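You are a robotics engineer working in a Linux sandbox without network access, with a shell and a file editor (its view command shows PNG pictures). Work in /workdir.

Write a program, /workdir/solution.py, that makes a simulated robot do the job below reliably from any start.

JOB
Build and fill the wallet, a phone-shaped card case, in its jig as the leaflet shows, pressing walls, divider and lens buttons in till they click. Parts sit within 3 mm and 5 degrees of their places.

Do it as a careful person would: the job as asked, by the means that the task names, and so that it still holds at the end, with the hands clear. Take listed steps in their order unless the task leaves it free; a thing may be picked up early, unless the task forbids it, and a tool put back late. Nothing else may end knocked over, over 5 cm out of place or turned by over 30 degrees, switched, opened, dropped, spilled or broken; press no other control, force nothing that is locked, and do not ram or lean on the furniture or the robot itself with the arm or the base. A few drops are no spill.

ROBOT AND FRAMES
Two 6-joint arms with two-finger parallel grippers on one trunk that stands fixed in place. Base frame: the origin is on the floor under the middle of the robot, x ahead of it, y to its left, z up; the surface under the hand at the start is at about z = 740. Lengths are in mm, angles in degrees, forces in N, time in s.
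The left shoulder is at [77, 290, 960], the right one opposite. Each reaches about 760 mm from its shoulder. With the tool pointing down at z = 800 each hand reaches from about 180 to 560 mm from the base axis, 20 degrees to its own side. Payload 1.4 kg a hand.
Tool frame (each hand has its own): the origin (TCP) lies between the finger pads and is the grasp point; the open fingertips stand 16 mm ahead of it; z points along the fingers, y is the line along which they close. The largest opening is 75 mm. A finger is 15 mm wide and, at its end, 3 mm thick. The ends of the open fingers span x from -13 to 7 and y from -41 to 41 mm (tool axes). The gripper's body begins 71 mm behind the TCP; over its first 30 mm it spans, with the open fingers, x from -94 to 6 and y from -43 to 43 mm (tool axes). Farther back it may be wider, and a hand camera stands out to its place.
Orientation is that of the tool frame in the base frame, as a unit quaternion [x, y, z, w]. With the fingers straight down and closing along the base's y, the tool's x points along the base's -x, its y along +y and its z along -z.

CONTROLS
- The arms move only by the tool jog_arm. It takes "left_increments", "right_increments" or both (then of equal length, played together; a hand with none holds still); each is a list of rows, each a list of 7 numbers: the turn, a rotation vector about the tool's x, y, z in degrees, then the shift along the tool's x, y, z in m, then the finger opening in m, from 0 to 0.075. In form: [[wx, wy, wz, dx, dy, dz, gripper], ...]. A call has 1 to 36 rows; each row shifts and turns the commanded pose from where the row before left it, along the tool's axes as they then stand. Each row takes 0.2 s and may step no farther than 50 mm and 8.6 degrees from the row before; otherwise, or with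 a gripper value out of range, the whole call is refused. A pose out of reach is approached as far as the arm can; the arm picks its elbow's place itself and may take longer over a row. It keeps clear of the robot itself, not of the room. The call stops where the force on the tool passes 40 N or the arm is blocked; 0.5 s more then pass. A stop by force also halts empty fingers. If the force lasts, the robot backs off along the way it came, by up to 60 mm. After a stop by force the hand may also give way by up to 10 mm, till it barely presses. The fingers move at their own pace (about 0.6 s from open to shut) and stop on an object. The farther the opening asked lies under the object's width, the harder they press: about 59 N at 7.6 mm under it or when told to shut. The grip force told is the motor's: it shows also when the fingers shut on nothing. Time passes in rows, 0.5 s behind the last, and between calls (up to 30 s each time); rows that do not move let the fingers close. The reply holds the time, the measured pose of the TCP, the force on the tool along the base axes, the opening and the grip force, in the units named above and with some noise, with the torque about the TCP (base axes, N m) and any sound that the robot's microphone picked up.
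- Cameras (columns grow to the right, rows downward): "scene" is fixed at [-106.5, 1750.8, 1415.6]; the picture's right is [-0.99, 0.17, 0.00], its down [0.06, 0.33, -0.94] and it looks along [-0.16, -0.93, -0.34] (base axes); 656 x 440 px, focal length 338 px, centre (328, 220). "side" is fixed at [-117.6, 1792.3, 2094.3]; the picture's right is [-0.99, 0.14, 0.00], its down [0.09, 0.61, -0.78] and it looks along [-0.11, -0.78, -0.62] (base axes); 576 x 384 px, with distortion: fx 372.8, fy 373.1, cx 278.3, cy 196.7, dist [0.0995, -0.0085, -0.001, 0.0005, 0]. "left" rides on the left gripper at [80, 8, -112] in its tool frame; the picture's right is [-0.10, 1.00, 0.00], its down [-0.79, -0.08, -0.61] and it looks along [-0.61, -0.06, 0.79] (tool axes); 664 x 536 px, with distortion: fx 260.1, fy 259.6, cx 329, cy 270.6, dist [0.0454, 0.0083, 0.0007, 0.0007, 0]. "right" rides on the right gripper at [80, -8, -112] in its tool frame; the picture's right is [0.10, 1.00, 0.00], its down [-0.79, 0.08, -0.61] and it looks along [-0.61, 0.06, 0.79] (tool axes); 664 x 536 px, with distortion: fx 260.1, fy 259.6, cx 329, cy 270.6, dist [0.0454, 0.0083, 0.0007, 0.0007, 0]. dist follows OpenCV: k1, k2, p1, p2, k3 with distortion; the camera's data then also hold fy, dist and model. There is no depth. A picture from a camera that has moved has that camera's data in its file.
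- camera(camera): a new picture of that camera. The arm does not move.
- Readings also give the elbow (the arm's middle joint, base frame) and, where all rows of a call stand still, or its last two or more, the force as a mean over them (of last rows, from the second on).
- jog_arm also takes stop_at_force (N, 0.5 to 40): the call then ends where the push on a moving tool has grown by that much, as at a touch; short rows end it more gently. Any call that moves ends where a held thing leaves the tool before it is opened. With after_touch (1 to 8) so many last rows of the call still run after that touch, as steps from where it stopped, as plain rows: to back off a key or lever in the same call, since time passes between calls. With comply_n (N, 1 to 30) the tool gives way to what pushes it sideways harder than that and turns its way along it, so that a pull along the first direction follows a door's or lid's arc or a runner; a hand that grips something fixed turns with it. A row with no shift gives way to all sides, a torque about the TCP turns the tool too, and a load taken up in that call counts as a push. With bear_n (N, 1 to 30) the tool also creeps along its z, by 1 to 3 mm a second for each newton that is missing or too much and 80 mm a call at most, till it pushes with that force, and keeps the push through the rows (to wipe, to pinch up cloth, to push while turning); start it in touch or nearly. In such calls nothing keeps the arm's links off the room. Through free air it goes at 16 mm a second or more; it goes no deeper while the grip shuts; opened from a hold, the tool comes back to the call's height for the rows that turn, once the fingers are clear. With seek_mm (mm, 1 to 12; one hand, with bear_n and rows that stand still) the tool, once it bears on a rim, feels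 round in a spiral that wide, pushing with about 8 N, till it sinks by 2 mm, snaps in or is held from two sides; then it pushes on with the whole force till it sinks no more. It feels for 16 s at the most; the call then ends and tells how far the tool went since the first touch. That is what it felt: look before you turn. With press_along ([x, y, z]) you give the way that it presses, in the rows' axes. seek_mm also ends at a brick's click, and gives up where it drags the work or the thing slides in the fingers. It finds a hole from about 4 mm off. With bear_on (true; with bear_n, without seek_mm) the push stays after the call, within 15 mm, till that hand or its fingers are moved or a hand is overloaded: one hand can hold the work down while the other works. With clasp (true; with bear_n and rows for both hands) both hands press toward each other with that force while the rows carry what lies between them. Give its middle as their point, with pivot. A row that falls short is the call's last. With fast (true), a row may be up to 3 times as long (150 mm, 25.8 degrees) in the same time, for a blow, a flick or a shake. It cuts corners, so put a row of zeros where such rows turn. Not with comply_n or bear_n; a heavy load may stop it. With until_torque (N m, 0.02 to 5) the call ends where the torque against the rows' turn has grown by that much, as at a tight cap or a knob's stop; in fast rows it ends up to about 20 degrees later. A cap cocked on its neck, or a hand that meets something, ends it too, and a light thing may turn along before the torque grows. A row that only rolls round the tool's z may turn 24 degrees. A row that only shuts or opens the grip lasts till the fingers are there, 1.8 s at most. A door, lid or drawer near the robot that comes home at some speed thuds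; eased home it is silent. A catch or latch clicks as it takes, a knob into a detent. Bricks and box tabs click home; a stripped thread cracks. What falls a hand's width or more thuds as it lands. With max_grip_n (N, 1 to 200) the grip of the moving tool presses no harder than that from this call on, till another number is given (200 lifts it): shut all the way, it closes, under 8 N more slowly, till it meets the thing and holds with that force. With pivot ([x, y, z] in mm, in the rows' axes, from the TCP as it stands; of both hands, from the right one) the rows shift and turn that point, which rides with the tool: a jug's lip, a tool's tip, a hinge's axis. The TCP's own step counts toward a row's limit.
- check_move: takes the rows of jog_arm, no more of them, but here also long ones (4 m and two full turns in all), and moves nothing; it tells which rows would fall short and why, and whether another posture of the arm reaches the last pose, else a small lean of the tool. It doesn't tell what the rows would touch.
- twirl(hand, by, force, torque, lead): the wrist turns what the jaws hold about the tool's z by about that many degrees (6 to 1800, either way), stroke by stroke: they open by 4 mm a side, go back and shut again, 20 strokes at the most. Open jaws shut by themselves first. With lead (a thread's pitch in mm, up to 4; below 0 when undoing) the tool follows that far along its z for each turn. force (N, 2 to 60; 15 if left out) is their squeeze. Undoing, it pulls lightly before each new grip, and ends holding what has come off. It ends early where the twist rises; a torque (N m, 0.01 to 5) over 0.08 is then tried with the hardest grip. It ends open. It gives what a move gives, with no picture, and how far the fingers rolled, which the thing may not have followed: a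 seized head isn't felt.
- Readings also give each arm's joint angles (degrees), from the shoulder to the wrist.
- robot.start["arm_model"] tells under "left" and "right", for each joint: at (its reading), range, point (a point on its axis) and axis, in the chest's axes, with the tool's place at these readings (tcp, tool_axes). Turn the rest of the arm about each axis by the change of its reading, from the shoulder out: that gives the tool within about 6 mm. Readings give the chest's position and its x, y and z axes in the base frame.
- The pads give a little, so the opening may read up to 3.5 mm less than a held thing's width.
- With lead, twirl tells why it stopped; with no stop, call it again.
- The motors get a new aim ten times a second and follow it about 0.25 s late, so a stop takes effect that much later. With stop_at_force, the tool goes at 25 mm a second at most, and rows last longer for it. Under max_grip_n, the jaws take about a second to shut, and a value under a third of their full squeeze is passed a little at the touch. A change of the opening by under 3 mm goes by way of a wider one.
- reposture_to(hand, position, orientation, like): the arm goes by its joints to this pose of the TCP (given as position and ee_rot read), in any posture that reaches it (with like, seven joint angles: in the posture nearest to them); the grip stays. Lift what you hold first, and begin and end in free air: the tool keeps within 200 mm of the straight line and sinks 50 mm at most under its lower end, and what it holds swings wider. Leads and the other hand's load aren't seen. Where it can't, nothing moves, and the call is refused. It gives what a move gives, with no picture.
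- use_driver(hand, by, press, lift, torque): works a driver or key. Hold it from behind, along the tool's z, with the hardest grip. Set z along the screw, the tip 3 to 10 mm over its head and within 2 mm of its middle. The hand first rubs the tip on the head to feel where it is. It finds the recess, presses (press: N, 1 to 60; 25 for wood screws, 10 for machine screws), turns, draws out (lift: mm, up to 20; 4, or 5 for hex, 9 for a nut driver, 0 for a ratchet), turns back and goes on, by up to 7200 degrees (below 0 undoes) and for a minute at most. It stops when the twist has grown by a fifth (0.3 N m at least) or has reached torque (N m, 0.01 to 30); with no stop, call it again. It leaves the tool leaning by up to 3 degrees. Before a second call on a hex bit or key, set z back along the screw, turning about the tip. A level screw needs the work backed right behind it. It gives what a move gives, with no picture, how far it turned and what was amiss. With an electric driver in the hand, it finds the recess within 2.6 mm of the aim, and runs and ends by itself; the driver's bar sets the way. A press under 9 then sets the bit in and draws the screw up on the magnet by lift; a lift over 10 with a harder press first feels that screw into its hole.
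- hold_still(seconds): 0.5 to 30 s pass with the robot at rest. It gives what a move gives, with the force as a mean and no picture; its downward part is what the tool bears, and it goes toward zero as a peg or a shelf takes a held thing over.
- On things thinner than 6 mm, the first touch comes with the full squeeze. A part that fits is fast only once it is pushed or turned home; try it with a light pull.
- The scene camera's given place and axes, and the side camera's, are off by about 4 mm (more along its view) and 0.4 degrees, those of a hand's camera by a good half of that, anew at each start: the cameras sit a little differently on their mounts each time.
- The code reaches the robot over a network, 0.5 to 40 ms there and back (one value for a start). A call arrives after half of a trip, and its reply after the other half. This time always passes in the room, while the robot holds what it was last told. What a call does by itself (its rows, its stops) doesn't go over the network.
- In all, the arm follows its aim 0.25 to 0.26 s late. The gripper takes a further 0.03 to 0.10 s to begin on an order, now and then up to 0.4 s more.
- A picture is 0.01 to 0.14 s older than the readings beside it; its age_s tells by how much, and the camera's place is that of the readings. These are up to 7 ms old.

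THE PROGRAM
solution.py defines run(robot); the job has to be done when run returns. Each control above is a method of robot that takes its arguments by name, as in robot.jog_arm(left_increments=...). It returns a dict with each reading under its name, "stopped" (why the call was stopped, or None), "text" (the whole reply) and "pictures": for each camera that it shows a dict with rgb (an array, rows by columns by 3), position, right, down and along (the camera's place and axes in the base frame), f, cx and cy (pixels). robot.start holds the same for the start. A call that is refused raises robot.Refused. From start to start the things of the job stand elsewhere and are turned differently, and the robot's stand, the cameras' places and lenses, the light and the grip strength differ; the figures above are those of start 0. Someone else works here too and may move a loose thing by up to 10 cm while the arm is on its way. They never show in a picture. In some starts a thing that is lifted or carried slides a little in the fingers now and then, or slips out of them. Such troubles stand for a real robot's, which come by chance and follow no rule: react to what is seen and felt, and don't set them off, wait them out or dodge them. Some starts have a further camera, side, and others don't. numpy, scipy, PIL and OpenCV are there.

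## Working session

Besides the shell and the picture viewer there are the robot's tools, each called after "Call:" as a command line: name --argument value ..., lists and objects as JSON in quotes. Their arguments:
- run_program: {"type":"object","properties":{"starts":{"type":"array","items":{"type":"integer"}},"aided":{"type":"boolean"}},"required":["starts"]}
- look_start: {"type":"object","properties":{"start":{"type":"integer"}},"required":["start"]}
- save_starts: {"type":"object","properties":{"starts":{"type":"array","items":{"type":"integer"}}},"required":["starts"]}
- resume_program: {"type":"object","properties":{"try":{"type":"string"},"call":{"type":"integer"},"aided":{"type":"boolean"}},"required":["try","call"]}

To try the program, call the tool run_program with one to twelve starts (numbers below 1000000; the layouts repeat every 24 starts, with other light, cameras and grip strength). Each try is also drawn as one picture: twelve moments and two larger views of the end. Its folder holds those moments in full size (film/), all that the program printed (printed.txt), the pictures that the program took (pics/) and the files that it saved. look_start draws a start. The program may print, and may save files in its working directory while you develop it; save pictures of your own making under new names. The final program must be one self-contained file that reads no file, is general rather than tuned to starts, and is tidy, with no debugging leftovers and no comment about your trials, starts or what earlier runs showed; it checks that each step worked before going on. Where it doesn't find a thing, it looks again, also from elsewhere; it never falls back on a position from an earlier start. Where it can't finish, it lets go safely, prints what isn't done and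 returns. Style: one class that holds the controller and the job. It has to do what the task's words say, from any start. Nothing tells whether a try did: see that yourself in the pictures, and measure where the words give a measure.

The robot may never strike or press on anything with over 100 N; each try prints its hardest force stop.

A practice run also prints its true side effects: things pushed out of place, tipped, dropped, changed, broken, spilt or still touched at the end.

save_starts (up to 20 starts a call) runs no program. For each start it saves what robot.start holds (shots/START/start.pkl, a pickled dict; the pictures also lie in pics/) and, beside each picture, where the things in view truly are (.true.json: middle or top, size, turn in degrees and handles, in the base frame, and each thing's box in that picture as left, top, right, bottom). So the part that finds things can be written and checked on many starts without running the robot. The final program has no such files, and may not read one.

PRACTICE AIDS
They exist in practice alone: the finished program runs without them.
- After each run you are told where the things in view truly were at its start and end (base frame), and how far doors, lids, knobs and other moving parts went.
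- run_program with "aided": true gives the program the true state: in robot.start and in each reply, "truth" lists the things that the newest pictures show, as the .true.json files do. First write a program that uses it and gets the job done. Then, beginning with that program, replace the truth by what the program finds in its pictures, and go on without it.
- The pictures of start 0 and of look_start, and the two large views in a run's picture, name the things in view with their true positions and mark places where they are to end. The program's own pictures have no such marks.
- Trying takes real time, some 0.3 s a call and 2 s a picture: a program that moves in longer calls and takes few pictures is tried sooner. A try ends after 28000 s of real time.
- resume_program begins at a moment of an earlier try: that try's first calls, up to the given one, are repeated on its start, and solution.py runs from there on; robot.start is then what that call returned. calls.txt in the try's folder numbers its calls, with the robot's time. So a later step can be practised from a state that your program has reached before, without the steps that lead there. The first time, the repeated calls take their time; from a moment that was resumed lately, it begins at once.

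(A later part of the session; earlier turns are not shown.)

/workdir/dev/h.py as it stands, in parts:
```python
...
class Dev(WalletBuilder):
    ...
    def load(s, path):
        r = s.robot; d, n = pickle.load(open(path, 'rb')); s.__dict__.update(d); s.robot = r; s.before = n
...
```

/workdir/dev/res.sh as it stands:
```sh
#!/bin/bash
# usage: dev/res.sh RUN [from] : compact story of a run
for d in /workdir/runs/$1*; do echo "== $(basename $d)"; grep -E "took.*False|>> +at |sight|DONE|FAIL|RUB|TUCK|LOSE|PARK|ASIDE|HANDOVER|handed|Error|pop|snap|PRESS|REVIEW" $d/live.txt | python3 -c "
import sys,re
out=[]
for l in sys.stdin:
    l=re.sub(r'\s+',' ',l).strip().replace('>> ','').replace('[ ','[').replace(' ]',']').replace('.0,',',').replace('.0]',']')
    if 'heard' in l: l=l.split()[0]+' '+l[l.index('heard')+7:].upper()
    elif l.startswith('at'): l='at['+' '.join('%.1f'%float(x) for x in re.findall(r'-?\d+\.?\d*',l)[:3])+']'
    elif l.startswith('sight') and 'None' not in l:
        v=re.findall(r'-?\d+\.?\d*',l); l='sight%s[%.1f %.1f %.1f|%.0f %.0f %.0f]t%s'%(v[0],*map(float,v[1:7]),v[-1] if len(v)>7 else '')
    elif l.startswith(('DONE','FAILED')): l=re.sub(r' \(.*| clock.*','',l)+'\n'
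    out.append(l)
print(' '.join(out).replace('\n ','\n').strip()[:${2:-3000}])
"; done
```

Call:
run_program --starts '[0,11]' --aided true

```text
start 0: the program ran to its end; ended at 1778 s after 977 calls; force stops 0; side effects: none; picture: runs/034_start0/film.png
truly, at the start (base frame, mm): sim pocket insert middle [609.0, 55.0, 759.0], turned 0.0 degrees; red sim card middle [437.0, 110.0, 756.0], turned -90.0 degrees; green sim card middle [437.0, 55.0, 756.0], turned -90.0 degrees; orange eject pin middle [437.0, -2.0, 757.0], turned -90.0 degrees; yellow travel card middle [433.0, -195.0, 756.0], turned -90.0 degrees; purple travel card middle [513.0, -195.0, 756.0], turned -90.0 degrees; blue wallet cover middle [605.0, -148.0, 761.0], turned -90.0 degrees; long wall strip middle [405.0, 284.0, 754.0], turned -141.0 degrees; long wall strip middle [543.0, -10.0, 757.0], turned 52.0 degrees; white end wall middle [486.0, 387.0, 750.0], turned 121.0 degrees; grey end wall middle [597.0, 148.0, 754.0], turned -73.0 degrees; divider strip middle [411.0, 195.0, 754.0], turned -36.0 degrees; black lens button middle [325.0, -185.0, 745.0], turned 103.0 degrees; black lens button middle [352.0, -83.0, 745.0], turned 85.0 degrees; slotted wallet back middle [525.0, 55.0, 751.0], turned -90.0 degrees; wallet parts board middle [525.0, 55.0, 748.0], turned -90.0 degrees
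truly, at the end (base frame, mm): sim pocket insert middle [525.0, 1.0, 754.0], turned -90.0 degrees; yellow travel card middle [524.0, 72.0, 754.0], turned -90.0 degrees; purple travel card middle [524.0, 71.0, 755.0], turned -90.0 degrees; blue wallet cover middle [525.0, 55.0, 765.0], turned -90.0 degrees; long wall strip middle [559.0, 55.0, 756.0], turned -90.0 degrees; long wall strip middle [490.0, 55.0, 756.0], turned -90.0 degrees; white end wall middle [524.0, -12.0, 756.0], turned -90.0 degrees; grey end wall middle [524.0, 122.0, 756.0], turned -90.0 degrees; black lens button middle [325.0, -185.0, 745.0], turned 103.0 degrees; black lens button middle [352.0, -83.0, 745.0], turned 85.0 degrees; wallet parts board middle [525.0, 55.0, 748.0], turned -90.0 degrees; slotted wallet back middle [525.0, 55.0, 751.0], turned -90.0 degrees; wallet leaflet middle [817.0, 83.0, 873.0], turned -103.0 degrees
s = [merged(comparisons, some, grid) for some in images]
            ~~~~~~^^^^^^^^^^^^^^^^^^^^^^^^^
  File "solution.py", line 600, in merged
    return ((total - 1e-5) / weight).astype(np.float32)
           ^^^^^^^^^^^^^^^^^^^^^^^^^^^^^^^^
AttributeError: 'float' object has no attribute 'astype'

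calls 977 real 1239 s in calls 1043 s

start 11: the program ran to its end; ended at 1400 s after 787 calls; force stops 0; side effects: none; picture: runs/034_start11/film.png
truly, at the start (base frame, mm): sim pocket insert middle [559.0, 55.0, 759.0], turned 0.0 degrees; red sim card middle [387.0, 110.0, 756.0], turned -90.0 degrees; green sim card middle [387.0, 55.0, 756.0], turned -90.0 degrees; orange eject pin middle [387.0, -3.0, 757.0], turned -90.0 degrees; yellow travel card middle [383.0, -195.0, 756.0], turned -90.0 degrees; purple travel card middle [463.0, -195.0, 756.0], turned -90.0 degrees; blue wallet cover middle [555.0, -148.0, 761.0], turned -90.0 degrees; long wall strip middle [580.0, 299.0, 751.0], turned 98.0 degrees; long wall strip middle [422.0, -37.0, 751.0], turned 92.0 degrees; white end wall middle [342.0, 356.0, 748.0], turned -146.0 degrees; grey end wall middle [447.0, 377.0, 750.0], turned -154.0 degrees; divider strip middle [298.0, 145.0, 744.0], turned -140.0 degrees; black lens button middle [560.0, 136.0, 754.0], turned -169.0 degrees; black lens button middle [607.0, 2.0, 748.0], turned -162.0 degrees; slotted wallet back middle [475.0, 55.0, 751.0], turned -90.0 degrees; wallet parts board middle [475.0, 55.0, 748.0], turned -90.0 degrees
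truly, at the end (base frame, mm): sim pocket insert middle [475.0, 1.0, 754.0], turned -90.0 degrees; yellow travel card middle [476.0, 73.0, 754.0], turned -90.0 degrees; purple travel card middle [476.0, 73.0, 755.0], turned -90.0 degrees; blue wallet cover middle [478.0, 55.0, 766.0], turned -90.0 degrees; long wall strip middle [509.0, 55.0, 756.0], turned 90.0 degrees; long wall strip middle [441.0, 55.0, 756.0], turned -90.0 degrees; white end wall middle [475.0, -12.0, 756.0], turned -90.0 degrees; grey end wall middle [475.0, 122.0, 756.0], turned -90.0 degrees; black lens button middle [560.0, 136.0, 754.0], turned -169.0 degrees; black lens button middle [607.0, 2.0, 748.0], turned -164.0 degrees; slotted wallet back middle [475.0, 55.0, 751.0], turned -90.0 degrees; wallet parts board middle [475.0, 55.0, 748.0], turned -90.0 degrees; wallet leaflet middle [767.0, 155.0, 873.0], turned -88.0 degrees
s = [merged(comparisons, some, grid) for some in images]
            ~~~~~~^^^^^^^^^^^^^^^^^^^^^^^^^
  File "solution.py", line 600, in merged
    return ((total - 1e-5) / weight).astype(np.float32)
           ^^^^^^^^^^^^^^^^^^^^^^^^^^^^^^^^
AttributeError: 'float' object has no attribute 'astype'

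calls 787 real 1027 s in calls 846 s
```

```bash
cd /workdir; dev/res.sh 034 2500; for s in 0 11; do tail -22 runs/034_start$s/live.txt | cut -c1-170 | grep -v "^    \|\^\^" | tail -12; done
```

```text
== 034_start0
PARK 37 near long wall at[-0.5 -0.7 -2.4] sight110[0.1 0.3 0.1|0 0 0]t0 DONE 110 insert
sight148[-0.5 -0.8 0.5|-2 -1 -0]t0 TUCK 148 1 sight187[-0.5 -0.3 0.3|0 0 0]t0 DONE 187 red sim
sight252[-1.6 -0.2 1.0|1 1 -1]t4 TUCK 252 0 sight280[0.7 0.2 0.2|3 -1 -0]t0 DONE 280 green sim
sight328[-0.6 0.0 -0.1|-0 -1 2]t0 DONE 328 eject pin
356 SNAP DONE 359 divider
388 SNAP DONE 391 far long wall
421 SNAP DONE 424 near long wall
at[0.6 0.2 -1.4] 456 SNAP DONE 459 grey end wall
PARK 463 white end wall at[3.2 -1.6 6.9] at[5.0 -0.8 7.9] at[5.2 -1.3 7.9] at[4.8 -1.9 8.7] at[3.4 -0.4 7.5] at[5.8 -1.1 8.0] at[3.5 -1.5 7.6] at[2.4 -2.4 6.1] at[3.1 -2.2 7.4] at[2.0 -1.8 5.1] at[3.7 -2.5 5.5] 636 SNAP DONE 639 white end wall
sight677[-0.6 -0.8 -0.0|0 0 0]t0 DONE 677 yellow card
sight711[1.6 -0.5 0.3|0 0 -0]t0 DONE 711 purple card
REVIEW 711 sight718[0.0 -0.3 0.1|-0 -0 -1]t0 sight725[0.7 0.5 0.1|1 -2 -0]t0 sight733[-0.6 0.7 -0.5|-1 -1 0]t0 754 POP 759 SNAP sight768[-1.2 3.4 -1.2|1 1 0]t2 RUB 768 cover [1.18 -3.4] 775 POP sight783[-0.5 2.5 1.1|2 -0 0]t2 RUB 783 cover [0.51 -2.53] sight796[-0.4 2.5 0.0|1 -2 -0]t2 RUB 796 cover [0.39 -2.54] sight809[-0.3 2.4 0.4|1 -1 0]t2 RUB 809 cover [0.31 -2.37] sight822[-0.5 2.3 0.4|1 -1 0]t2 RUB 822 cover [0.51 -2.29] sight835[-0.5 2.2 0.4|1 -1 0]t2 847 SNAP 848 POP 849 SNAP 854 POP 878 SNAP sight895[-0.4 2.6 0.6|2 0 0]t2 RUB 895 cover [0.4 -2.57] sight907[0.2 2.3 0.6|1 -1 -0]t2 RUB 907 cover [-0.21 -2.29] 915 POP sight922[0.3 2.5 0.0|1 -1 -0]t2 RUB 922 cover [-0.35 -2.53] sight936[-0.8 2.7 0.2|-1 -1 -1]t0 RUB 936 cover [0.78 -2.77] sight950[-0.8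 2.7 0.2|-0 -1 -1]t0 RUB 950 cover [0.84 -2.76] sight964[2.5 2.8 -0.2|1 1 -1]t0 LOSE 971 cover took 971 False gap 39.0 AttributeError: 'float' object has no attribute 'astype'
== 034_start11
at[-0.4 -1.0 -0.8] at[-0.8 -1.1 -0.3] at[-0.1 -0.9 -0.2] at[0.4 -0.3 -1.9] sight84[0.1 -0.2 0.0|0 0 -0]t0 DONE 84 insert
sight134[-0.2 -0.6 0.3|0 0 -0]t0 TUCK 134 1 sight159[-0.1 -0.7 0.4|-1 -0 0]t0 DONE 159 red sim
sight210[-0.8 -0.2 0.7|-1 4 -3]t3 TUCK 210 0 sight232[0.1 0.2 0.3|2 -1 2]t0 DONE 232 green sim
sight266[-0.3 -0.6 -0.0|-2 1 -2]t0 TUCK 266 1 sight286[-0.1 0.5 -0.1|-1 -0 2]t0 DONE 286 eject pin
311 SNAP DONE 314 divider
HANDOVER 331 handed 348 right at[-0.1 3.1 4.4] at[-0.6 3.3 5.1] at[-0.6 3.9 7.3] 388 SNAP DONE 391 far long wall
HANDOVER 408 handed 425 left 439 SNAP DONE 442 near long wall
471 SNAP DONE 474 grey end wall
at[1.2 -2.7 6.4] at[1.1 -2.6 7.1] at[1.6 -1.9 5.1] at[0.9 -2.2 5.7] 544 SNAP DONE 547 white end wall
sight578[-0.1 0.8 -0.2|-0 -0 -1]t0 DONE 578 yellow card
sight611[0.1 0.2 0.3|0 0 -0]t0 DONE 611 purple card
REVIEW 611 sight619[-0.1 -0.7 0.3|-0 0 -0]t0 sight627[0.0 -0.5 -0.1|-3 -1 -1]t0 sight636[0.2 0.5 -0.4|-1 -0 1]t0 at[-0.9 0.3 2.5] sight672[1.1 1.1 -2.8|0 -1 0]t2 RUB 672 cover [-1.06 -1.12] 679 POP sight687[-1.8 3.5 0.9|1 -0 -0]t2 RUB 687 cover [1.84 -3.54] sight700[-1.5 2.3 1.2|2 0 1]t2 RUB 700 cover [1.5 -2.34] sight713[-1.4 2.6 1.2|2 0 1]t2 RUB 713 cover [1.41 -2.56] sight726[-1.4 2.7 1.1|2 0 1]t2 RUB 726 cover [1.36 -2.72] sight738[-1.4 3.0 0.8|2 -0 0]t2 767 SNAP 769 POP 770 SNAP at[0.3 0.7 3.0] 775 POP 776 SNAP LOSE 783 cover sight 783 None ([478, 55, 766], -90, 2) AttributeError: 'float' object has no attribute 'astype'
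  File "solution.py", line 1944, in install
  File "solution.py", line 1364, in examine
  File "solution.py", line 1349, in search
  File "solution.py", line 2048, in find
  File "solution.py", line 1305, in find
  File "solution.py", line 635, in search_shape
  File "solution.py", line 600, in merged
AttributeError: 'float' object has no attribute 'astype'

  File "solution.py", line 1944, in install
  File "solution.py", line 1364, in examine
  File "solution.py", line 1349, in search
  File "solution.py", line 2048, in find
  File "solution.py", line 1305, in find
  File "solution.py", line 635, in search_shape
  File "solution.py", line 600, in merged
AttributeError: 'float' object has no attribute 'astype'
```

```bash
cd /workdir; cat dev/seg.sh; dev/seg.sh 034_start0 488 545 150
```

```text
#!/bin/bash
# usage: dev/seg.sh RUN FROM TO [width]
d=$(ls -d /workdir/runs/$1* | head -1)
awk -v a=$2 -v b=$3 '$1 ~ /^[0-9]+$/ {n=$1} n>=a && n<=b' $d/live.txt | sed 's/  */ /g; s/\[ /[/g; s/ \]/]/g; s/\.0,/,/g; s/ trust / /; s/ innov / /; s/max_grip_n/g/' | cut -c1-${4:-120}
488 jog r 19 tip [-34.03 -151.67 771.79] F [-1.9 -2.3 1.3] gap 17.3 0.1 
489 look r 0.68 [1.16 0.68 -1.7 0.03 -0.34 0.18]
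 refit white end wall 1 share 0.61 n 74 moved [-0.14 -0.04 0.05 -0.03 0.11 -0.08]
490 jog r 4 tip [-35.48 -152.62 757.94] F [-1. -0.3 0.8] gap 17.3 0.0 
491 look r 0.66 [0.23 0.31 0.08 0.04 -0.08 -0.02]
492 jog r 5 tip [-33.77 -154.36 750.03] F [0.2 -0.4 0.1] gap 17.3 0.1 
493 jog r 5 tip [-32.98 -152.93 751.81] F [0.6 1.1 -1.5] gap 17.3 0.1 
494 look r 0.66 [-0.95 -0.65 0.03 0.04 0.01 0.19]
 converge True 3 0.57
495 jog r 1 {'g': 6} tip [-34.66 -153.93 752.01] F [0.6 1. -1.1] gap 3.8 9.1 
496 jog r 1 {'g': 50} tip [-34.75 -154.03 752.01] F [0.2 0.7 0.6] gap 3.0 59.0 
497 jog r 6 tip [-34.68 -154.13 773.79] F [0.8 0.1 -1.7] gap 3.0 59.0 
498 look r 0.65 [0.77 -0.1 -0.67 -0.09 -0.08 -0.09]
 refit white end wall 1 share 0.60 n 43 moved [-0.21 0.06 0.1 -0.15 0.01 -0.19]
>> measure 498 True changed [-0.24 0.04 -0.01 -0.05 0.09 0.22]
>> took 498 True gap 3.0 [-0.16 0.04 -0.14 -0.05 0.78 0.22]
499 jog r 14 tip [74.47 1.34 783.18] F [-0.5 0.6 0.7] gap 3.0 58.8 
500 jog l 15 tip [-12.58 -2.75 842.08] F [-4.1 0.6 1.2] gap 10.2 0.1 
501 look l 0.68 [-1.63 0.55 0.65 -0.03 -0.22 0.38]
502 look r 0.66 [-1.69 0.8 2.01 0.14 0.15 -0.08]
 refit white end wall 1 share 0.76 n 51 moved [-0.13 0.13 0.06 -0.02 0.03 0.11]
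 refit white end wall 2 share 0.70 n 150 moved [-0.12 0.46 -0.16 0.11 -0.13 -0.01]
503 jog l 15 tip [-283.24 -279.81 949.46] F [2.4 -0.1 0.8] gap 10.2 0.1 
>> measure 503 True True False changed [-0.15 0.13 -0. -0.08 0.02 -0.09]
504 look r 0.67 [0.16 0.19 0.07 -0.02 -0.01 -0.04]
 refit back 1 share 0.65 n 122 moved [0.43 -0.07 0. 0. 0. 0.13]
>> follow 504 back [0.45 -0.42 0.31]
505 jog r 5 tip [78.86 5.69 775.67] F [0.3 -0.4 -0.1] gap 3.0 59.2 
506 look r 0.68 [-0.38 -0.14 0.04 0. 0.09 0.07]
 converge True 2 0.60
507 jog r 3 tip [79.8 3.91 771.18] F [-2.7 -2.8 0.6] gap 3.0 59.3 
508 look r 0.69 [-0.36 0.3 0.96 0.1 0.03 0.04]
>> land 504 508 Fz 0.6 clicks 4 0 [3.2 -1.62 6.85]
509 look r 0.69 [-0.03 0. 0.03 -0. -0.01 0.]
>> at [3.21 -1.6 6.88 -0.46 -1.05 -0.41]
 refit back 1 share 0.61 n 98 moved [0.15 -0.09 0. 0. 0. 0.04]
>> follow 509 back [0.6 -0.5 0.35]
510 jog r 2 tip [78.52 6.29 775.83] F [-0.1 -0.3 -0.7] gap 3.0 58.8 
511 jog r 5 tip [78.62 4.83 772.55] F [-2.4 -1.8 -0.4] gap 3.0 59.4 
512 jog r 5 tip [77.45 6.89 776.57] F [2.2 1.5 0.1] gap 3.0 58.5 
513 jog r 5 tip [77.8 5.94 776.12] F [0.8 1.1 1.1] gap 3.0 58.6 
514 jog r 5 tip [78.24 7.17 776.55] F [2.4 2.2 0.1] gap 3.0 59.4 
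515 jog r 5 tip [78.24 4.81 774.41] F [-1.1 -0.8 -1.] gap 3.0 59.5 
516 jog r 5 tip [78.76 4.97 774.53] F [-1. -1.4 0.2] gap 3.0 59.2 
517 look r 0.69 [0.32 0.04 -0.69 -0.03 0.02 -0.03]
 converge True 7 0.42
518 jog r 3 tip [78.65 6.02 772.51] F [-0.4 0.2 0.5] gap 3.0 59.3 
519 look r 0.69 [0.11 -0.07 0.65 0.03 -0.06 0.07]
>> land 510 519 Fz 0.5 clicks 4 0 [5.05 -0.77 7.86]
520 look r 0.69 [0.04 -0.03 0.08 0. -0.01 0.02]
>> at [5.02 -0.81 7.93 -0.15 -1.45 -0.31]
 refit back 1 share 0.52 n 96 moved [0.14 -0.05 0. 0. 0. -0.01]
>> follow 520 back [0.73 -0.56 0.33]
521 jog r 2 tip [79.82 6.48 776.75] F [5.4 3.7 -1.3] gap 3.0 58.7 
522 jog r 5 tip [80.98 3.65 771.35] F [-1.2 0.7 -1.7] gap 3.0 58.9 
523 jog r 5 tip [80.48 4.07 773.45] F [-4.6 -3.5 0.3] gap 3.0 59.6 
524 jog r 5 tip [80.64 5.13 774.93] F [-2.4 -1.4 0.1] gap 3.0 58.4 
525 look r 0.69 [0.15 0.29 -0.59 0.04 0. -0.04]
 converge True 4 0.57
526 jog r 3 tip [80.36 5.98 772.78] F [-0.1 -0.2 0.] gap 3.0 59.2 
527 look r 0.69 [0.05 0.05 0.41 0.03 0.01 -0.]
>> land 521 527 Fz 0.0 clicks 4 0 [5.2 -1.3 7.89]
528 look r 0.69 [0.03 -0.02 0.03 -0. 0. -0.]
>> at [5.17 -1.33 7.92 -0.29 -1.42 -0.25]
 refit back 1 share 0.61 n 87 moved [0.07 -0.06 0. 0. 0. 0.04]
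>> follow 528 back [0.8 -0.62 0.37]
529 jog r 2 tip [79.16 5.67 776.48] F [4.1 2.3 -2.2] gap 3.0 58.8 
530 jog r 5 tip [80.32 6.29 775.95] F [0. -0.8 -0.3] gap 3.0 59.0 
531 jog r 5 tip [78.74 8.21 780.09] F [-0.8 -1.3 0.] gap 3.0 58.8 
532 jog r 5 tip [78.6 8.36 779.68] F [-0.1 -0.5 -0.3] gap 3.0 59.2 
533 jog r 5 tip [79.2 8.58 780.18] F [2.7 2.6 0.] gap 3.0 59.1 
534 jog r 5 tip [79.05 6.56 775.85] F [1.9 2.3 -1.5] gap 3.0 59.1 
535 jog r 5 tip [79.87 4.57 776.24] F [-1.8 -1.8 -0.6] gap 3.0 59.4 
536 jog r 5 tip [79.35 6.35 776.97] F [-1.9 -1.4 -1.] gap 3.0 59.0 
537 look r 0.69 [0.51 -0.2 -0.98 -0.08 -0.03 -0.02]
 converge True 8 1.02
538 jog r 3 tip [79.67 5.13 772.93] F [-2.3 -2. 1.2] gap 3.0 58.7 
539 look r 0.68 [0.32 0.52 1.02 0.05 0.06 -0.06]
>> land 529 539 Fz 1.2 clicks 4 0 [4.81 -1.83 8.65]
540 look r 0.69 [0.07 0. 0.03 -0.01 0. 0.]
>> at [4.81 -1.9 8.68 -0.34 -1.31 -0.41]
 refit back 1 share 0.60 n 100 moved [0.12 -0.05 0. 0. 0. -0.]
>> follow 540 back [0.92 -0.67 0.37]
541 jog r 2 tip [79.49 6.85 779.76] F [1.9 2.3 -1.3] gap 3.0 59.2 
542 jog l 16 tip [-5.36 2.74 837.92] F [-3.1 -0.3 0.3] gap 10.2 0.1 
543 look l 0.68 [-0.47 0.02 0.65 -0.05 -0.19 0.38]
544 look r 0.67 [-0.06 -0.36 -1.52 -0.08 -0.03 0.03]
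 refit white end wall 1 share 0.67 n 39 moved [0.23 -0.09 -0.03 -0.02 0.28 -0.13]
 refit white end wall 2 share 0.71 n 149 moved [0.32 -0.01 -0.02 0. -0.22 -0.27]
545 jog l 16 tip [-284.4 -279.89 951.02] F [1.1 0. 0.7] gap 10.2 0.0 
>> measure 545 True True True changed [0.02 -0.31 0.02 0.31 -0. 0.16]
```

```bash
cd /workdir; dev/seg.sh 034_start0 733 770 150
```

```text
733 look l 0.72 [1.19 -0.04 -0.55 0.08 0.14 0.16]
 refit insert 3 share 0.85 n 455 moved [-0. 0.03 0.01 0. 0. 0.04]
>> follow 733 insert [1. -0.83 0.06]
>> sight 733 [-0.57 0.68 -0.5 -0.54 -1.32 0.38] ([506, 3, 757.0], -90, 0)
KEEP k11 733
>> TAKE 733 cover right cost 8.4 open 39 35 grip [56. 0. 5.5] tilt 23 
734 jog l 17 tip [-282.69 -280.52 948.4] F [2. 0. 0.5] gap 10.2 0.1 
735 jog r 17 tip [259.77 82.72 788.14] F [-0.5 -0.5 0.5] gap 38.6 0.1 
736 look r 0.96 [-0.8 1.3 1.72 0.26 0.45 -0.24]
 refit cover 1 share 0.63 n 243 moved [0.41 -1.07 0.07 0.77 -0.22 0.02]
737 jog r 5 tip [258.8 81.58 772.8] F [2.8 0.6 0.9] gap 38.6 0.1 
738 look r 0.60 [0.39 1.12 0.75 0.04 0.19 -0.06]
739 jog r 5 tip [258.54 80.68 766.39] F [-0.6 -0.8 0.6] gap 38.6 0.0 
740 jog r 5 tip [259.41 81.65 768.79] F [-1.4 -1.1 -0.3] gap 38.6 0.1 
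741 jog r 5 tip [259.29 81.42 768.9] F [-0.9 0. 0.9] gap 38.6 0.2 
742 jog r 5 tip [259.11 80.69 767.83] F [-0.4 -1.3 -0.6] gap 38.6 0.0 
743 look r 0.60 [0.27 -0.47 -0.49 -0.19 -0.17 0.06]
 converge True 5 0.25
744 jog r 1 {'g': 6} tip [259.31 80.76 767.81] F [2.6 0.1 0.] gap 25.4 7.0 
745 jog r 1 {'g': 50} tip [259.32 80.54 767.62] F [-0.4 -0.3 1.] gap 24.8 43.4 
746 jog r 6 tip [259.91 78.36 786.09] F [-2.1 -0.2 -1.9] gap 24.8 44.0 
747 look r 0.94 [-0.36 -0.17 -0.21 -0.03 0.04 0.02]
 refit cover 1 share 0.49 n 156 moved [-0.25 0.93 0.39 0.18 -0.14 -0.21]
>> measure 747 True changed [-0.86 0.26 -0.22 0.21 -0.18 0.14]
>> took 747 True gap 24.8 [-0.28 0.26 -0.11 0.21 -0.31 0.14]
748 jog r 13 tip [57.87 -1.51 786.51] F [-1.3 -0.6 0.4] gap 24.8 43.8 
749 jog l 15 tip [-36.01 -7.2 836.26] F [-2.7 0.4 -0.2] gap 10.2 0.2 
750 look l 0.53 [-0.12 0. 0.72 0.07 -0.19 0.15]
751 look r 0.49 [-1.15 -0.08 -0.73 0.14 -0.41 0.25]
 refit cover 1 share 0.48 n 166 moved [-0.01 0.01 -0.05 -0.1 0.02 0.01]
 refit cover 2 share 0.55 n 360 moved [0.05 1.78 -0.63 -0.84 0.39 0.4]
752 jog l 15 tip [-283.07 -281.27 948.9] F [0.9 0.6 1.] gap 10.2 0.1 
>> measure 752 True True False changed [-0.01 0. 0.07 -0.02 0.1 -0.]
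753 look r 0.53 [-0.17 0.05 0.07 -0.04 -0.03 -0.03]
 refit back 1 share 0.44 n 71 moved [-0.3 -0.25 0. 0. -0. -0.07]
>> follow 753 back [0.93 -1.68 0.06]
754 jog r 3 tip [56.63 -3.24 772.98] F [3. 3. -0.1] gap 24.8 43.9 heard: pop
755 jog r 3 tip [56.81 -1.93 774.73] F [1.2 1.4 -1.6] gap 24.8 43.4 
756 jog r 5 tip [57.08 -0.34 774.19] F [0.5 0.1 -0.4] gap 24.8 43.5 
757 look r 0.58 [0.14 0.03 0.51 -0.07 0.05 -0.02]
 converge True 4 0.84
758 jog r 5 tip [57.04 -0.11 772.99] F [-3.8 -3.4 1.5] gap 24.8 43.7 
759 jog r 2 tip [56.76 -0.2 772.99] F [-2. -1.7 2.4] gap 24.8 43.9 heard: snap
760 jog r 2 tip [57.34 0.13 772.77] F [-3.3 -2.4 1.5] gap 24.8 43.5 
>> land 753 760 Fz 1.5 clicks 6 1 [0.13 0.65 1.38]
761 jog r 2 tip [57.61 0.56 775.87] F [-0.8 -0.7 0.2] gap 24.8 42.9 
762 jog r 1 tip [57.54 0.54 775.84] F [-2. -1. 0.1] gap 34.7 0.0 
763 jog r 7 tip [57.01 0.82 799.55] F [0.3 1.5 -0.7] gap 34.7 0.1 
764 jog r 17 tip [396.27 -265.33 947.53] F [1.4 0.3 0.8] gap 34.7 0.0 
765 jog l 21 tip [-37.47 1.69 795.54] F [-2. 0.9 -0.2] gap 10.2 0.1 
766 look l 0.88 [-1.25 0.19 -0.73 -0.19 0.02 0.1]
767 jog l 9 tip [-65.61 -33.43 793.26] F [0.8 0.3 1.1] gap 10.2 0.1 
768 look l 0.72 [-0.88 0.29 -1.32 0.07 0.3 -0.16]
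 refit back 2 share 0.00 n 0 moved [-0. 1.28 0. -0. 0. -0.26]
>> follow 768 back [0.93 -1.68 0.06]
>> sight 768 [-1.18 3.4 -1.16 1.21 1.08 0.18] ([526, 55, 766.0], -90, 2)
>> RUB 768 cover [1.18 -3.4]
769 jog l 31 tip [-2.27 3.8 781.53] F [2.2 -0.5 -0.2] gap 0.0 45.4 
770 look l 0.75 [0.9 -1.17 -1.1 -0.36 -0.29 -0.31]
```

```bash
cd /workdir; for s in 0 11; do grep "follow.*back" runs/034_start$s/live.txt | sed 's/>> follow//; s/back//; s/  */ /g; s/\[ /[/; s/ \]/]/' | awk 'NR%2==1' | tr '\n' ';' | cut -c1-900; echo; done; dev/seg.sh 034_start11 637 672 130 | grep -v "jog . 5 "
```

```text
 93 [0.14 0.07 0.21]; 110 [-0.1 -0.16 -0.07]; 379 [0.19 0.08 0.06]; 444 [0.03 -0.11 0.04]; 504 [0.45 -0.42 0.31]; 520 [0.73 -0.56 0.33]; 540 [0.92 -0.67 0.37]; 561 [0.98 -0.82 0.43]; 583 [1.04 -0.96 0.43]; 614 [1.01 -1.17 0.38]; 657 [1.14 -1.31 0.41]; 670 [1.24 -1.31 0.41]; 696 [1.24 -1.41 0.2]; 711 [1.23 -1.43 0.13]; 768 [0.93 -1.68 0.06]; 796 [0.12 -1. -0.22]; 822 [0.12 -1. -0.22]; 867 [0.12 -1. -0.22]; 907 [0.12 -1. -0.22]; 936 [0.15 -2.12 0.08]; 964 [0.15 -2.12 0.08];

 53 [-0.04 0.01 0.]; 66 [-0.08 -0.08 -0.17]; 76 [-0.11 -0.06 -0.19]; 307 [0.05 0.05 0.24]; 360 [0.15 0.45 0.19]; 375 [0.27 0.83 0.21]; 462 [0.36 1.13 0.25]; 501 [0.52 1.03 0.11]; 518 [0.72 0.91 -0.04]; 567 [1.22 1.14 -0.03]; 578 [1.18 1.45 0.32]; 599 [1.18 1.45 0.32]; 604 [1.18 1.45 0.32]; 654 [0.45 1.64 0.28]; 672 [0.41 1.4 0.42]; 700 [0.74 1.12 0.18]; 726 [0.65 0.65 0.17]; 763 [0.65 0.65 0.17];

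637 jog r 12 tip [259.18 81.51 786.08] F [-0.1 0.5 0.1] gap 39.6 0.0 
638 look r 0.94 [-0.19 1.4 1.28 0.25 0.36 -0.35]
 refit cover 1 share 0.70 n 246 moved [0.81 0.39 -0.02 -0.07 0.04 0.29]
640 look r 0.66 [-0. -0.78 1.62 -0.23 0.35 0.03]
641 jog r 3 tip [260.06 79.77 766.14] F [-2.9 -0.5 0.7] gap 39.6 0.0 
644 look r 0.66 [0.74 0.19 -0.19 -0.1 0.05 -0.01]
 converge True 4 0.74
645 jog r 1 {'g': 6} tip [260.24 83.03 766.73] F [0.7 0.5 -0.3] gap 25.6 11.5 
646 jog r 1 {'g': 50} tip [260.24 83.03 766.73] F [0.4 0.2 0.6] gap 25.0 45.0 
647 jog r 6 tip [260.01 80.65 783.37] F [-0.1 0.5 -1.2] gap 25.0 45.0 
648 look r 0.86 [0.02 -0.31 -0.15 -0.05 -0.05 -0.02]
 refit cover 1 share 0.62 n 199 moved [0.02 0.11 -0.02 0.4 -0.4 -0.48]
>> measure 648 True changed [0.28 0.02 -0.46 0.51 -0.4 0.36]
>> took 648 True gap 25.0 [1.37 0.02 -0.66 0.51 -0.25 0.36]
649 jog r 13 tip [54.15 3.39 784.23] F [-0.2 -0.3 0.4] gap 25.0 45.7 
650 jog l 14 tip [-42.83 -5.51 828.74] F [-1.5 0.7 0.8] gap 10.2 0.3 
651 look l 0.38 [0. 0. 0. 0. 0. 0.]
652 look r 0.57 [-1.07 0.05 -0.36 0.35 -0.29 0.07]
 refit cover 1 share 0.57 n 194 moved [-0.05 -0.02 -0.05 0.02 0. 0.05]
653 jog l 14 tip [-286.61 -225.46 947.32] F [1.5 -0.2 0.8] gap 10.2 0.1 
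>> measure 653 True True False changed [-0.01 0.05 0.06 -0.01 -0.02 -0.04]
654 look r 0.60 [0.02 0.12 0.08 0.01 -0.02 -0.03]
 refit back 1 share 0.49 n 89 moved [-0.35 -0.16 -0. 0. -0. -0.15]
>> follow 654 back [0.45 1.64 0.28]
658 look r 0.63 [-0.49 -0.64 0.29 0.06 -0.09 0.17]
660 look r 0.63 [-0.11 0.21 0.21 0.05 0.06 -0.03]
 converge True 6 0.87
662 jog r 2 tip [55.5 4.75 772.51] F [2.2 1. 4.5] gap 25.0 45.1 
663 jog r 2 tip [55.66 4.47 772.51] F [-0.2 -1.2 3.3] gap 25.0 45.1 
>> land 654 663 Fz 3.3 clicks 5 0 [-0.84 -0.25 1.56]
664 look r 0.69 [-0.07 0.46 0.9 0.1 0.1 -0.03]
>> at [-0.92 0.26 2.55 0.18 0.02 0.06]
 refit back 1 share 0.04 n 3 moved [-0.02 -0.14 -0. 0. -0. 0.04]
>> follow 664 back [0.45 1.64 0.28]
665 jog r 2 tip [54.91 4.96 774.22] F [-1.5 -0.4 0.4] gap 25.0 45.0 
666 jog r 1 tip [54.82 4.95 774.22] F [0.2 -0.1 0.3] gap 35.0 0.1 
667 jog r 7 tip [55.85 4.19 794.94] F [-0.4 0.1 -1.8] gap 35.0 0.1 
668 jog r 16 tip [394.47 -212.65 946.27] F [1.7 0.5 -0.9] gap 35.0 0.0 
669 jog l 16 tip [24.12 -20.02 797.17] F [0.4 1.6 0.5] gap 10.2 0.0 
670 look l 0.87 [-0.49 -1.07 -1.2 -0.16 -0.05 0.2]
671 jog l 9 tip [28.22 -71.03 788.44] F [-3.1 2.2 0.4] gap 10.2 0.2 
672 look l 0.60 [3.26 -0.72 -2.65 -0.26 -0.53 0.25]
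 refit back 2 share 0.93 n 37 moved [-0.04 -0.24 -0. 0. -0. 0.14]
>> follow 672 back [0.41 1.4 0.42]
>> sight 672 [1.07 1.11 -2.83 0.49 -0.94 0.28] ([478, 56, 766.0], -89, 2)
>> RUB 672 cover [-1.06 -1.12]
```

```bash
cd /workdir; cat src/c_vision.py
```

```text
# ---------------------------------------------------------------- pictures

REACHES = (5, 3.5, 2.5, 1.8, 1.3, 1.2)    # how many pixels an edge is sought from its place, round by round


def make_view(picture):
    """A picture with its lens; read is where the joints put the camera, pose where it truly is."""
    rgb = picture['rgb']
    axes = np.array([picture['right'], picture['down'], picture['along']]).T
    read = frame(picture['position'], Rotation.from_matrix(axes).as_matrix())
    lens = np.array([[picture['f'], 0, picture['cx']], [0, picture.get('fy', picture['f']), picture['cy']], [0, 0, 1]])
    return Record(rgb=rgb, image=cv2.GaussianBlur(rgb.astype(np.float32), (0, 0), .6), lens=lens,
                  dist=np.array(picture.get('dist', np.zeros(5)), float), size=np.array(rgb.shape[1::-1]),
                  hidden=np.zeros(rgb.shape[:2], np.uint8), read=read, pose=read, trust=0.)


def project(view, points, pose=None):
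    q = apply(inv(view.pose if pose is None else pose), points)
    z = np.maximum(q[..., 2], 1e-3)
    x, y = np.clip(q[..., 0] / z, -2, 2), np.clip(q[..., 1] / z, -2, 2)
    k1, k2, p1, p2, k3 = view.dist
    r = x * x + y * y
    gain = np.maximum(1 + r * (k1 + r * (k2 + r * k3)), .7)
    x, y = x * gain + 2 * p1 * x * y + p2 * (r + 2 * x * x), y * gain + p1 * (r + 2 * y * y) + 2 * p2 * x * y
    return np.stack([x * view.lens[0, 0] + view.lens[0, 2], y * view.lens[1, 1] + view.lens[1, 2]], -1)


def rays_at(view, pixels):
    q = cv2.undistortPoints(np.asarray(pixels, float).reshape(-1, 1, 2), view.lens, view.dist).reshape(-1, 2)
    return unit(np.c_[q, np.ones(len(q))] @ view.pose[:3, :3].T)


def on_plane(view, pixels, z):
    rays, origin = rays_at(view, pixels), view.pose[:3, 3]
    return origin + rays * ((z - origin[2]) / np.minimum(rays[:, 2], -1e-3))[:, None]


def sample(image, pixels):
    """The image at a two-dimensional array of pixels."""
    return cv2.remap(image, pixels.astype(np.float32), None, cv2.INTER_CUBIC, borderMode=cv2.BORDER_REPLICATE)


def hide_hand(view, camera, gap, own):
    """Marks what a hand covers; camera is the view's pose in that hand's frame."""
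    hulls = [(np.array(hull) + (0, gap / 2, 0)) * (1, side, 1) for side, hull in itertools.product((-1, 1), FINGER)]
    if own:
        view.hidden[int(project(view, np.array((6., 0, -56)), camera)[1]):] = 1
    else:
        hulls += [BODY_POINTS[:48], BODY_POINTS[48:]]
    for hull in hulls:
        hull = hull[apply(inv(camera), hull)[:, 2] > 15]
        if len(hull) > 2:
            outline = cv2.convexHull(project(view, hull, camera).round().astype(np.int32))
            cv2.fillConvexPoly(view.hidden, outline, 1)
            cv2.polylines(view.hidden, [outline], True, 1, 4 if own else 7)


def shows(view, pixels):
    q = np.clip(pixels.round().astype(int), 0, view.size - 1)
    return ((pixels > 4) & (pixels < view.size - 5)).all(-1) & (view.hidden[q[..., 1], q[..., 0]] == 0)


def trace(origin, rays, things):
    """For each ray: how far it gets, the colour that it should show, and the index of the thing that it meets."""
    depth, colour, who = np.full(len(rays), 1e6), np.tile(np.array(TABLE, float), (len(rays), 1)), np.full(len(rays), -1)
    for i, thing in enumerate(things):
        hit, colours, normals = cast(thing.shape, apply(inv(thing.pose), origin), rays @ thing.pose[:3, :3], depth)
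        light = .55 + .45 * np.clip(normals[hit] @ thing.pose[2, :3], -.3, 1)
        colour[hit], who[hit] = colours[hit] * light[:, None], i
    return depth, colour, who


def edge_normals(view, points, along, pixels):
    return unit(project(view, points + .2 * along) - pixels)[:, ::-1] * (1, -1)


def visible_edges(view, thing, others, contrast=12):
    """The thing's edge points that the view should show (own frame), and the colour step across each."""
    points = apply(thing.pose, thing.shape.points)
    pixels = project(view, points)
    k = np.flatnonzero(shows(view, pixels))
    step = np.zeros((0, 3))
    if len(k):
        across = .35 * edge_normals(view, points[k], thing.shape.along[k] @ thing.pose[:3, :3].T, pixels[k])
        rays = rays_at(view, np.vstack([pixels[k] + across, pixels[k] - across]))
        depth, colour, who = trace(view.pose[:3, 3], rays, [thing] + [t for t in others if t is not thing])
        far, step = norm(points[k] - view.pose[:3, 3]), colour[:len(k)] - colour[len(k):]
        good = (depth.reshape(2, -1).min(0) > far * .995 - 1.2) & (who.reshape(2, -1) == 0).any(0)
        good &= norm(step) > contrast
        k, step = k[good], step[good]
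    return Record(points=thing.shape.points[k], along=thing.shape.along[k], step=step)


def match_edges(view, points, along, step, reach):
    """Looks across each edge point for its colour step. Gives the miss in pixels, the step's strength,
    and the pixels that the point moves across its edge for each mm along x, y and z."""
    pixels = project(view, points)
    across = edge_normals(view, points, along, pixels)
    at = np.arange(-np.ceil(reach) - 1.5, np.ceil(reach) + 1.6, .5)
    line, aside = pixels[:, None] + at[:, None] * across[:, None], .8 * (across[:, ::-1] * (1, -1))[:, None]
    profile = sum(sample(view.image, line + i * aside) for i in (-1, 0, 1)) / 3
    profile = np.einsum('nkc,nc->nk', profile, unit(step))
    slope = profile[:, 2:] - profile[:, :-2]
    before, here, after, at = slope[:, :-2], slope[:, 1:-1], slope[:, 2:], at[2:-2]
    merit = np.minimum(here, .25 * norm(step)[:, None] + .2 * here) * np.exp(-.5 * (at / reach) ** 2)
    merit *= (here >= before) & (here >= after) & (here > 0)
    best = np.arange(len(points)), merit.argmax(1)
    found = merit[best] > 0
    miss = at[best[1]] + .25 * (before - after)[best] / np.minimum((before - 2 * here + after)[best], -1e-6)
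    moves = np.stack([((project(view, points + .05 * e) - pixels) * across).sum(1) / .05 for e in np.eye(3)], 1)
    return miss * found, here[best] * found, moves


def stiffness(pose, mm, degrees):
    """The weight of a belief that a pose holds to so many mm and degrees, along and about its own axes."""
    axes = np.kron(np.eye(2), pose[:3, :3])
    return axes @ np.diag(np.r_[np.broadcast_to(mm, 3), np.broadcast_to(degrees, 3)] ** -2.) @ axes.T


def solve_edges(levers, miss, strength, moves, reach, belief, wish):
    """The nudge that best closes the misses, drawn toward wish by belief; and how well each point then fits."""
    J = np.c_[moves, np.radians(np.cross(levers, moves))]
    d, clear = np.zeros(6), np.clip(strength / 12, 0, 1) ** 2
    for r in (1.8 * reach, 1.2 * reach, .85 * reach):
        w = clear * np.clip(1 - ((miss - J @ d) / r) ** 2, 0, 1) ** 2
        weight = J.T @ (J * w[:, None]) + belief
        d = np.linalg.solve(weight, J.T @ (w * miss) + belief @ wish)
    return d, np.clip(strength / 8, 0, 1) * np.exp(-.5 * ((miss - J @ d) / .6) ** 2), weight


def locate_camera(view, pose, guess, marks, things, reaches, belief):
    """Moves the camera from pose till the marks' edges fit. The result's trust tells how many of them do."""
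    view = Record(**{**vars(view), 'pose': pose, 'trust': 0., 'weight': belief})
    for i, reach in enumerate(reaches):
        if i in (0, len(reaches) - 2):
            seen = [(t.pose, visible_edges(view, t, things)) for t in marks]
            points = np.vstack([apply(T, e.points) for T, e in seen])
            along = np.vstack([e.along @ T[:3, :3].T for T, e in seen])
            step = np.vstack([e.step for _, e in seen])
        if len(points) < 30:
            return view
        miss, strength, moves = match_edges(view, points, along, step, reach)
        d, fits, view.weight = solve_edges(points - view.pose[:3, 3], miss, strength, -moves, reach,
                                           belief, offset(guess, view.pose))
        view.pose = nudge(view.pose, d)
    view.trust = np.average(fits, weights=np.minimum(norm(step), 100))
    return view


def fit_shape(shape, pose, views, others, reaches, belief, contrast=12):
    """Moves a shape from pose till its edges fit the views. The result's share tells how many of them do."""
    thing = Record(shape=shape, pose=pose, share=0., count=0, weight=belief)
    for i, reach in enumerate(reaches):
        if i % 3 == 0 or i == len(reaches) - 1:
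            seen = [(v, visible_edges(v, thing, others, contrast)) for v in views]
            seen = [(v, e) for v, e in seen if len(e.points)]
        if not seen:
            thing.share = 0.
            return thing
        R = thing.pose[:3, :3]
        found = [match_edges(v, apply(thing.pose, e.points), e.along @ R.T, e.step, reach) for v, e in seen]
        levers = np.vstack([e.points for _, e in seen]) @ R.T
        d, fits, thing.weight = solve_edges(levers, *map(np.concatenate, zip(*found)), reach,
                                            belief, offset(pose, thing.pose))
        thing.pose = nudge(thing.pose, d)
    thing.share = np.average(fits, weights=np.minimum(norm(np.vstack([e.step for _, e in seen])), 100))
    thing.count = fits.sum()
    return thing


def search_camera(view, start, guess, spread, marks, things):
    """Locates the camera about a guess with this spread, beginning at start and, where the spread is wide, round it."""
    values, axes = np.linalg.eigh(spread)
    steps, view = (axes * np.sqrt(values)).T, Record(**{**vars(view), 'pose': guess})
    probes = on_plane(view, view.size * [(.25, .15), (.75, .15), (.25, .45), (.75, .45)], BOARD_Z)
    probes = guess[:3, 3] + unit(probes - guess[:3, 3]) * np.minimum(norm(probes - guess[:3, 3]), 500)[:, None]
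    swing = np.array([(project(view, probes, nudge(guess, d)) - project(view, probes)).ravel() for d in steps]) / 2
    mix, pixels, _ = np.linalg.svd(swing, full_matrices=False)
    first = np.clip(2.5 * norm(pixels), 2.5, 18)
    reaches = (*np.geomspace(first, 1.2, int(2 + 2.4 * np.log(first))), 1.2)
    beginnings = [np.zeros(6)]
    for size, step in zip(pixels[:3], mix.T @ steps):
        beginnings += [i * step for i in (-1.2, 1.2) if size > 4]
    best = None
    for d in beginnings:
        found = locate_camera(view, nudge(start, d), guess, marks, things, reaches, np.linalg.inv(spread))
        best = found if best is None or found.trust > best.trust else best
        if best.trust > .65:
            break
    return best
```

```bash
cd /workdir; cat > /tmp/q.py <<'EOF'
import pickle,glob,collections,numpy as np
for d in sorted(glob.glob('runs/0[23]*')):
    try: s,calls=pickle.load(open(d+'/calls.pkl','rb'))
    except Exception: continue
    C=collections.Counter()
    for c in calls:
        t=c[2].get('truth')
        if not t or c[0]!='camera': continue
        b=[x for x in t if 'parts board' in x['name']]; k=[x for x in t if 'wallet back' in x['name']]
        if b and k: C[(int(k[0]['centre'][0]-b[0]['centre'][0]),int(k[0]['centre'][1]-b[0]['centre'][1]),int(k[0]['yaw']-b[0]['yaw']))]+=1
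    if len(calls)>300: print(d[5:],dict(C))
EOF
python3 /tmp/q.py
```

```text
024_start7 {(0, 0, 0): 117, (-1, 1, 0): 10, (-1, 0, 0): 79, (-1, -1, 0): 1, (0, -1, 0): 14, (1, 0, 0): 36}
025_start3 {(0, 0, 0): 153, (1, 0, 0): 41, (0, -1, 0): 17, (-1, -1, 0): 4, (-1, 0, 0): 6, (0, 1, 0): 11}
028_start5 {(0, 0, 0): 251, (-1, 0, 0): 11}
029_start5 {(0, 0, 0): 146}
029_start7 {(0, 0, 0): 295, (-1, 0, 0): 13, (-1, -1, 0): 4, (0, -1, 0): 18}
030_start1 {(0, 0, 0): 223, (0, -1, 0): 30, (1, 0, 0): 1}
030_start5 {(0, 0, 0): 196, (0, -1, 0): 42, (1, 0, 0): 6}
031_start0 {(0, 0, 0): 74, (-1, 0, 0): 1, (0, 1, 0): 17, (1, 1, 0): 5}
031_start11 {(0, 0, 0): 46}
034_start0 {(0, 0, 0): 223, (0, 1, 0): 42, (-1, 1, 0): 11, (-1, 0, 0): 19}
034_start11 {(0, 0, 0): 254}
```

```bash
cd /workdir; cat dev/rocks.py; python3 dev/rocks.py 034_start0 right 504-541 | cut -c1-120
```

```text
exec(open('dev/lib.py').read())
import sys
def rocks(run,arm):
    d,S,C=load_run(run); side=1 if arm=='left' else -1
    def pose(r): return frame(r[arm+'_position'],Rotation.from_quat(r[arm+'_ee_rot']).as_matrix())
    T=pose(S); out=[]
    for i,(name,kw,r,dt) in enumerate(C,1):
        if name=='reposture_to' and kw['hand']==arm: T=frame(kw['position'],Rotation.from_quat(kw['orientation']).as_matrix())
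        if name=='jog_arm' and arm+'_increments' in kw:
            rows=kw[arm+'_increments']; A=[]
            for row in rows: T=T@frame(np.round(np.array(row[3:6])*1000,1),rot(np.round(row[:3],2))); A.append(arm_joints(side,T))
            q=read_joints(side,r[arm+'_joint angles'],r[arm+'_position'])
            out.append((i,len(rows),np.array(A),q))
            if r['stopped']: T=pose(r)
    return out
if __name__=='__main__' and len(sys.argv)>3:
    a,b=map(int,sys.argv[3].split('-'))
    for i,n,A,q in rocks(sys.argv[1],sys.argv[2]):
        if a<=i<=b: print(i,n,'aim',A[-1],'q-aim',q-A[-1],'sw',np.sign(A[0]-A[-1]).astype(int) if n==9 else '')
505 5 aim [ 33.41  56.7  -26.22 -55.89 -13.16 -27.94] q-aim [ 0.1   0.21  0.2   0.07 -0.14 -0.17] sw 
507 3 aim [ 33.41  58.2  -26.21 -55.89 -13.16 -27.94] q-aim [ 0.05 -0.77  0.1   0.26 -0.05 -0.16] sw 
510 2 aim [ 33.4   55.64 -26.2  -55.89 -13.15 -27.93] q-aim [ 0.04  1.48 -0.03  0.14 -0.13 -0.18] sw 
511 5 aim [ 33.45  56.95 -26.26 -55.8  -13.14 -27.88] q-aim [ 0.04  0.23  0.63 -0.52  0.04  0.08] sw 
512 5 aim [ 33.44  56.99 -26.33 -55.71 -13.17 -27.91] q-aim [ 0.02  0.14 -0.09 -0.08  0.05  0.02] sw 
513 5 aim [ 33.44  56.93 -26.26 -55.73 -13.18 -27.92] q-aim [ 0.04  0.22 -0.15  0.14  0.07 -0.08] sw 
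514 5 aim [ 33.43  56.96 -26.25 -55.74 -13.2  -27.91] q-aim [ 0.05  0.19 -0.18 -0.01 -0.21  0.01] sw 
515 5 aim [ 33.42  56.94 -26.17 -55.77 -13.17 -27.92] q-aim [ 0.09  0.23  0.09  0.    0.07 -0.08] sw 
516 5 aim [ 33.4   56.97 -26.21 -55.74 -13.19 -27.91] q-aim [0.05 0.2  0.1  0.05 0.11 0.01] sw 
518 3 aim [ 33.41  58.27 -26.19 -55.77 -13.19 -27.92] q-aim [ 0.02 -0.95  0.15 -0.37  0.1  -0.09] sw 
521 2 aim [ 33.4   55.93 -26.21 -55.75 -13.19 -27.91] q-aim [-0.09  1.05  0.02  0.07  0.09  0.01] sw 
522 5 aim [ 33.32  56.78 -25.96 -55.91 -13.16 -27.93] q-aim [ 0.08  0.26  0.84 -0.52 -0.03 -0.07] sw 
523 5 aim [ 33.32  56.82 -26.06 -55.82 -13.17 -27.93] q-aim [ 0.1   0.23  0.4  -0.06 -0.02 -0.07] sw 
524 5 aim [ 33.31  56.85 -26.13 -55.81 -13.17 -27.93] q-aim [0.01 0.16 0.22 0.09 0.07 0.13] sw 
526 3 aim [ 33.31  58.21 -26.12 -55.82 -13.16 -27.93] q-aim [ 0.02 -1.01  0.25 -0.26  0.07  0.13] sw 
529 2 aim [ 33.31  55.8  -26.13 -55.81 -13.16 -27.93] q-aim [ 0.19  1.05  0.21 -0.03 -0.03  0.13] sw 
530 5 aim [ 33.43  56.65 -26.46 -55.59 -13.16 -27.99] q-aim [-0.08  0.24  0.57 -0.3  -0.03  0.09] sw 
531 5 aim [ 33.45  56.68 -26.52 -55.54 -13.16 -28.01] q-aim [-0.09  0.21 -0.28  0.25  0.04  0.12] sw 
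532 5 aim [ 33.46  56.68 -26.46 -55.59 -13.16 -28.03] q-aim [-0.05  0.19 -0.17  0.06 -0.14  0.13] sw 
533 5 aim [ 33.46  56.67 -26.4  -55.62 -13.14 -28.04] q-aim [-0.21  0.21 -0.4   0.33  0.12  0.14] sw 
534 5 aim [ 33.5   56.68 -26.33 -55.65 -13.16 -28.06] q-aim [-0.06  0.22  0.48 -0.5  -0.03  0.05] sw 
535 5 aim [ 33.51  56.7  -26.42 -55.56 -13.16 -28.06] q-aim [ 0.01  0.18  0.39  0.14 -0.14  0.06] sw 
536 5 aim [ 33.5   56.68 -26.43 -55.6  -13.14 -28.07] q-aim [-0.08  0.21  0.32 -0.12 -0.05  0.07] sw 
538 3 aim [ 33.49  58.22 -26.45 -55.59 -13.14 -28.06] q-aim [ 0.01 -0.9   0.14 -0.03 -0.06  0.06] sw 
541 2 aim [ 33.49  55.64 -26.45 -55.59 -13.13 -28.06] q-aim [-0.    1.31 -0.45  0.71 -0.07  0.06] sw 
```

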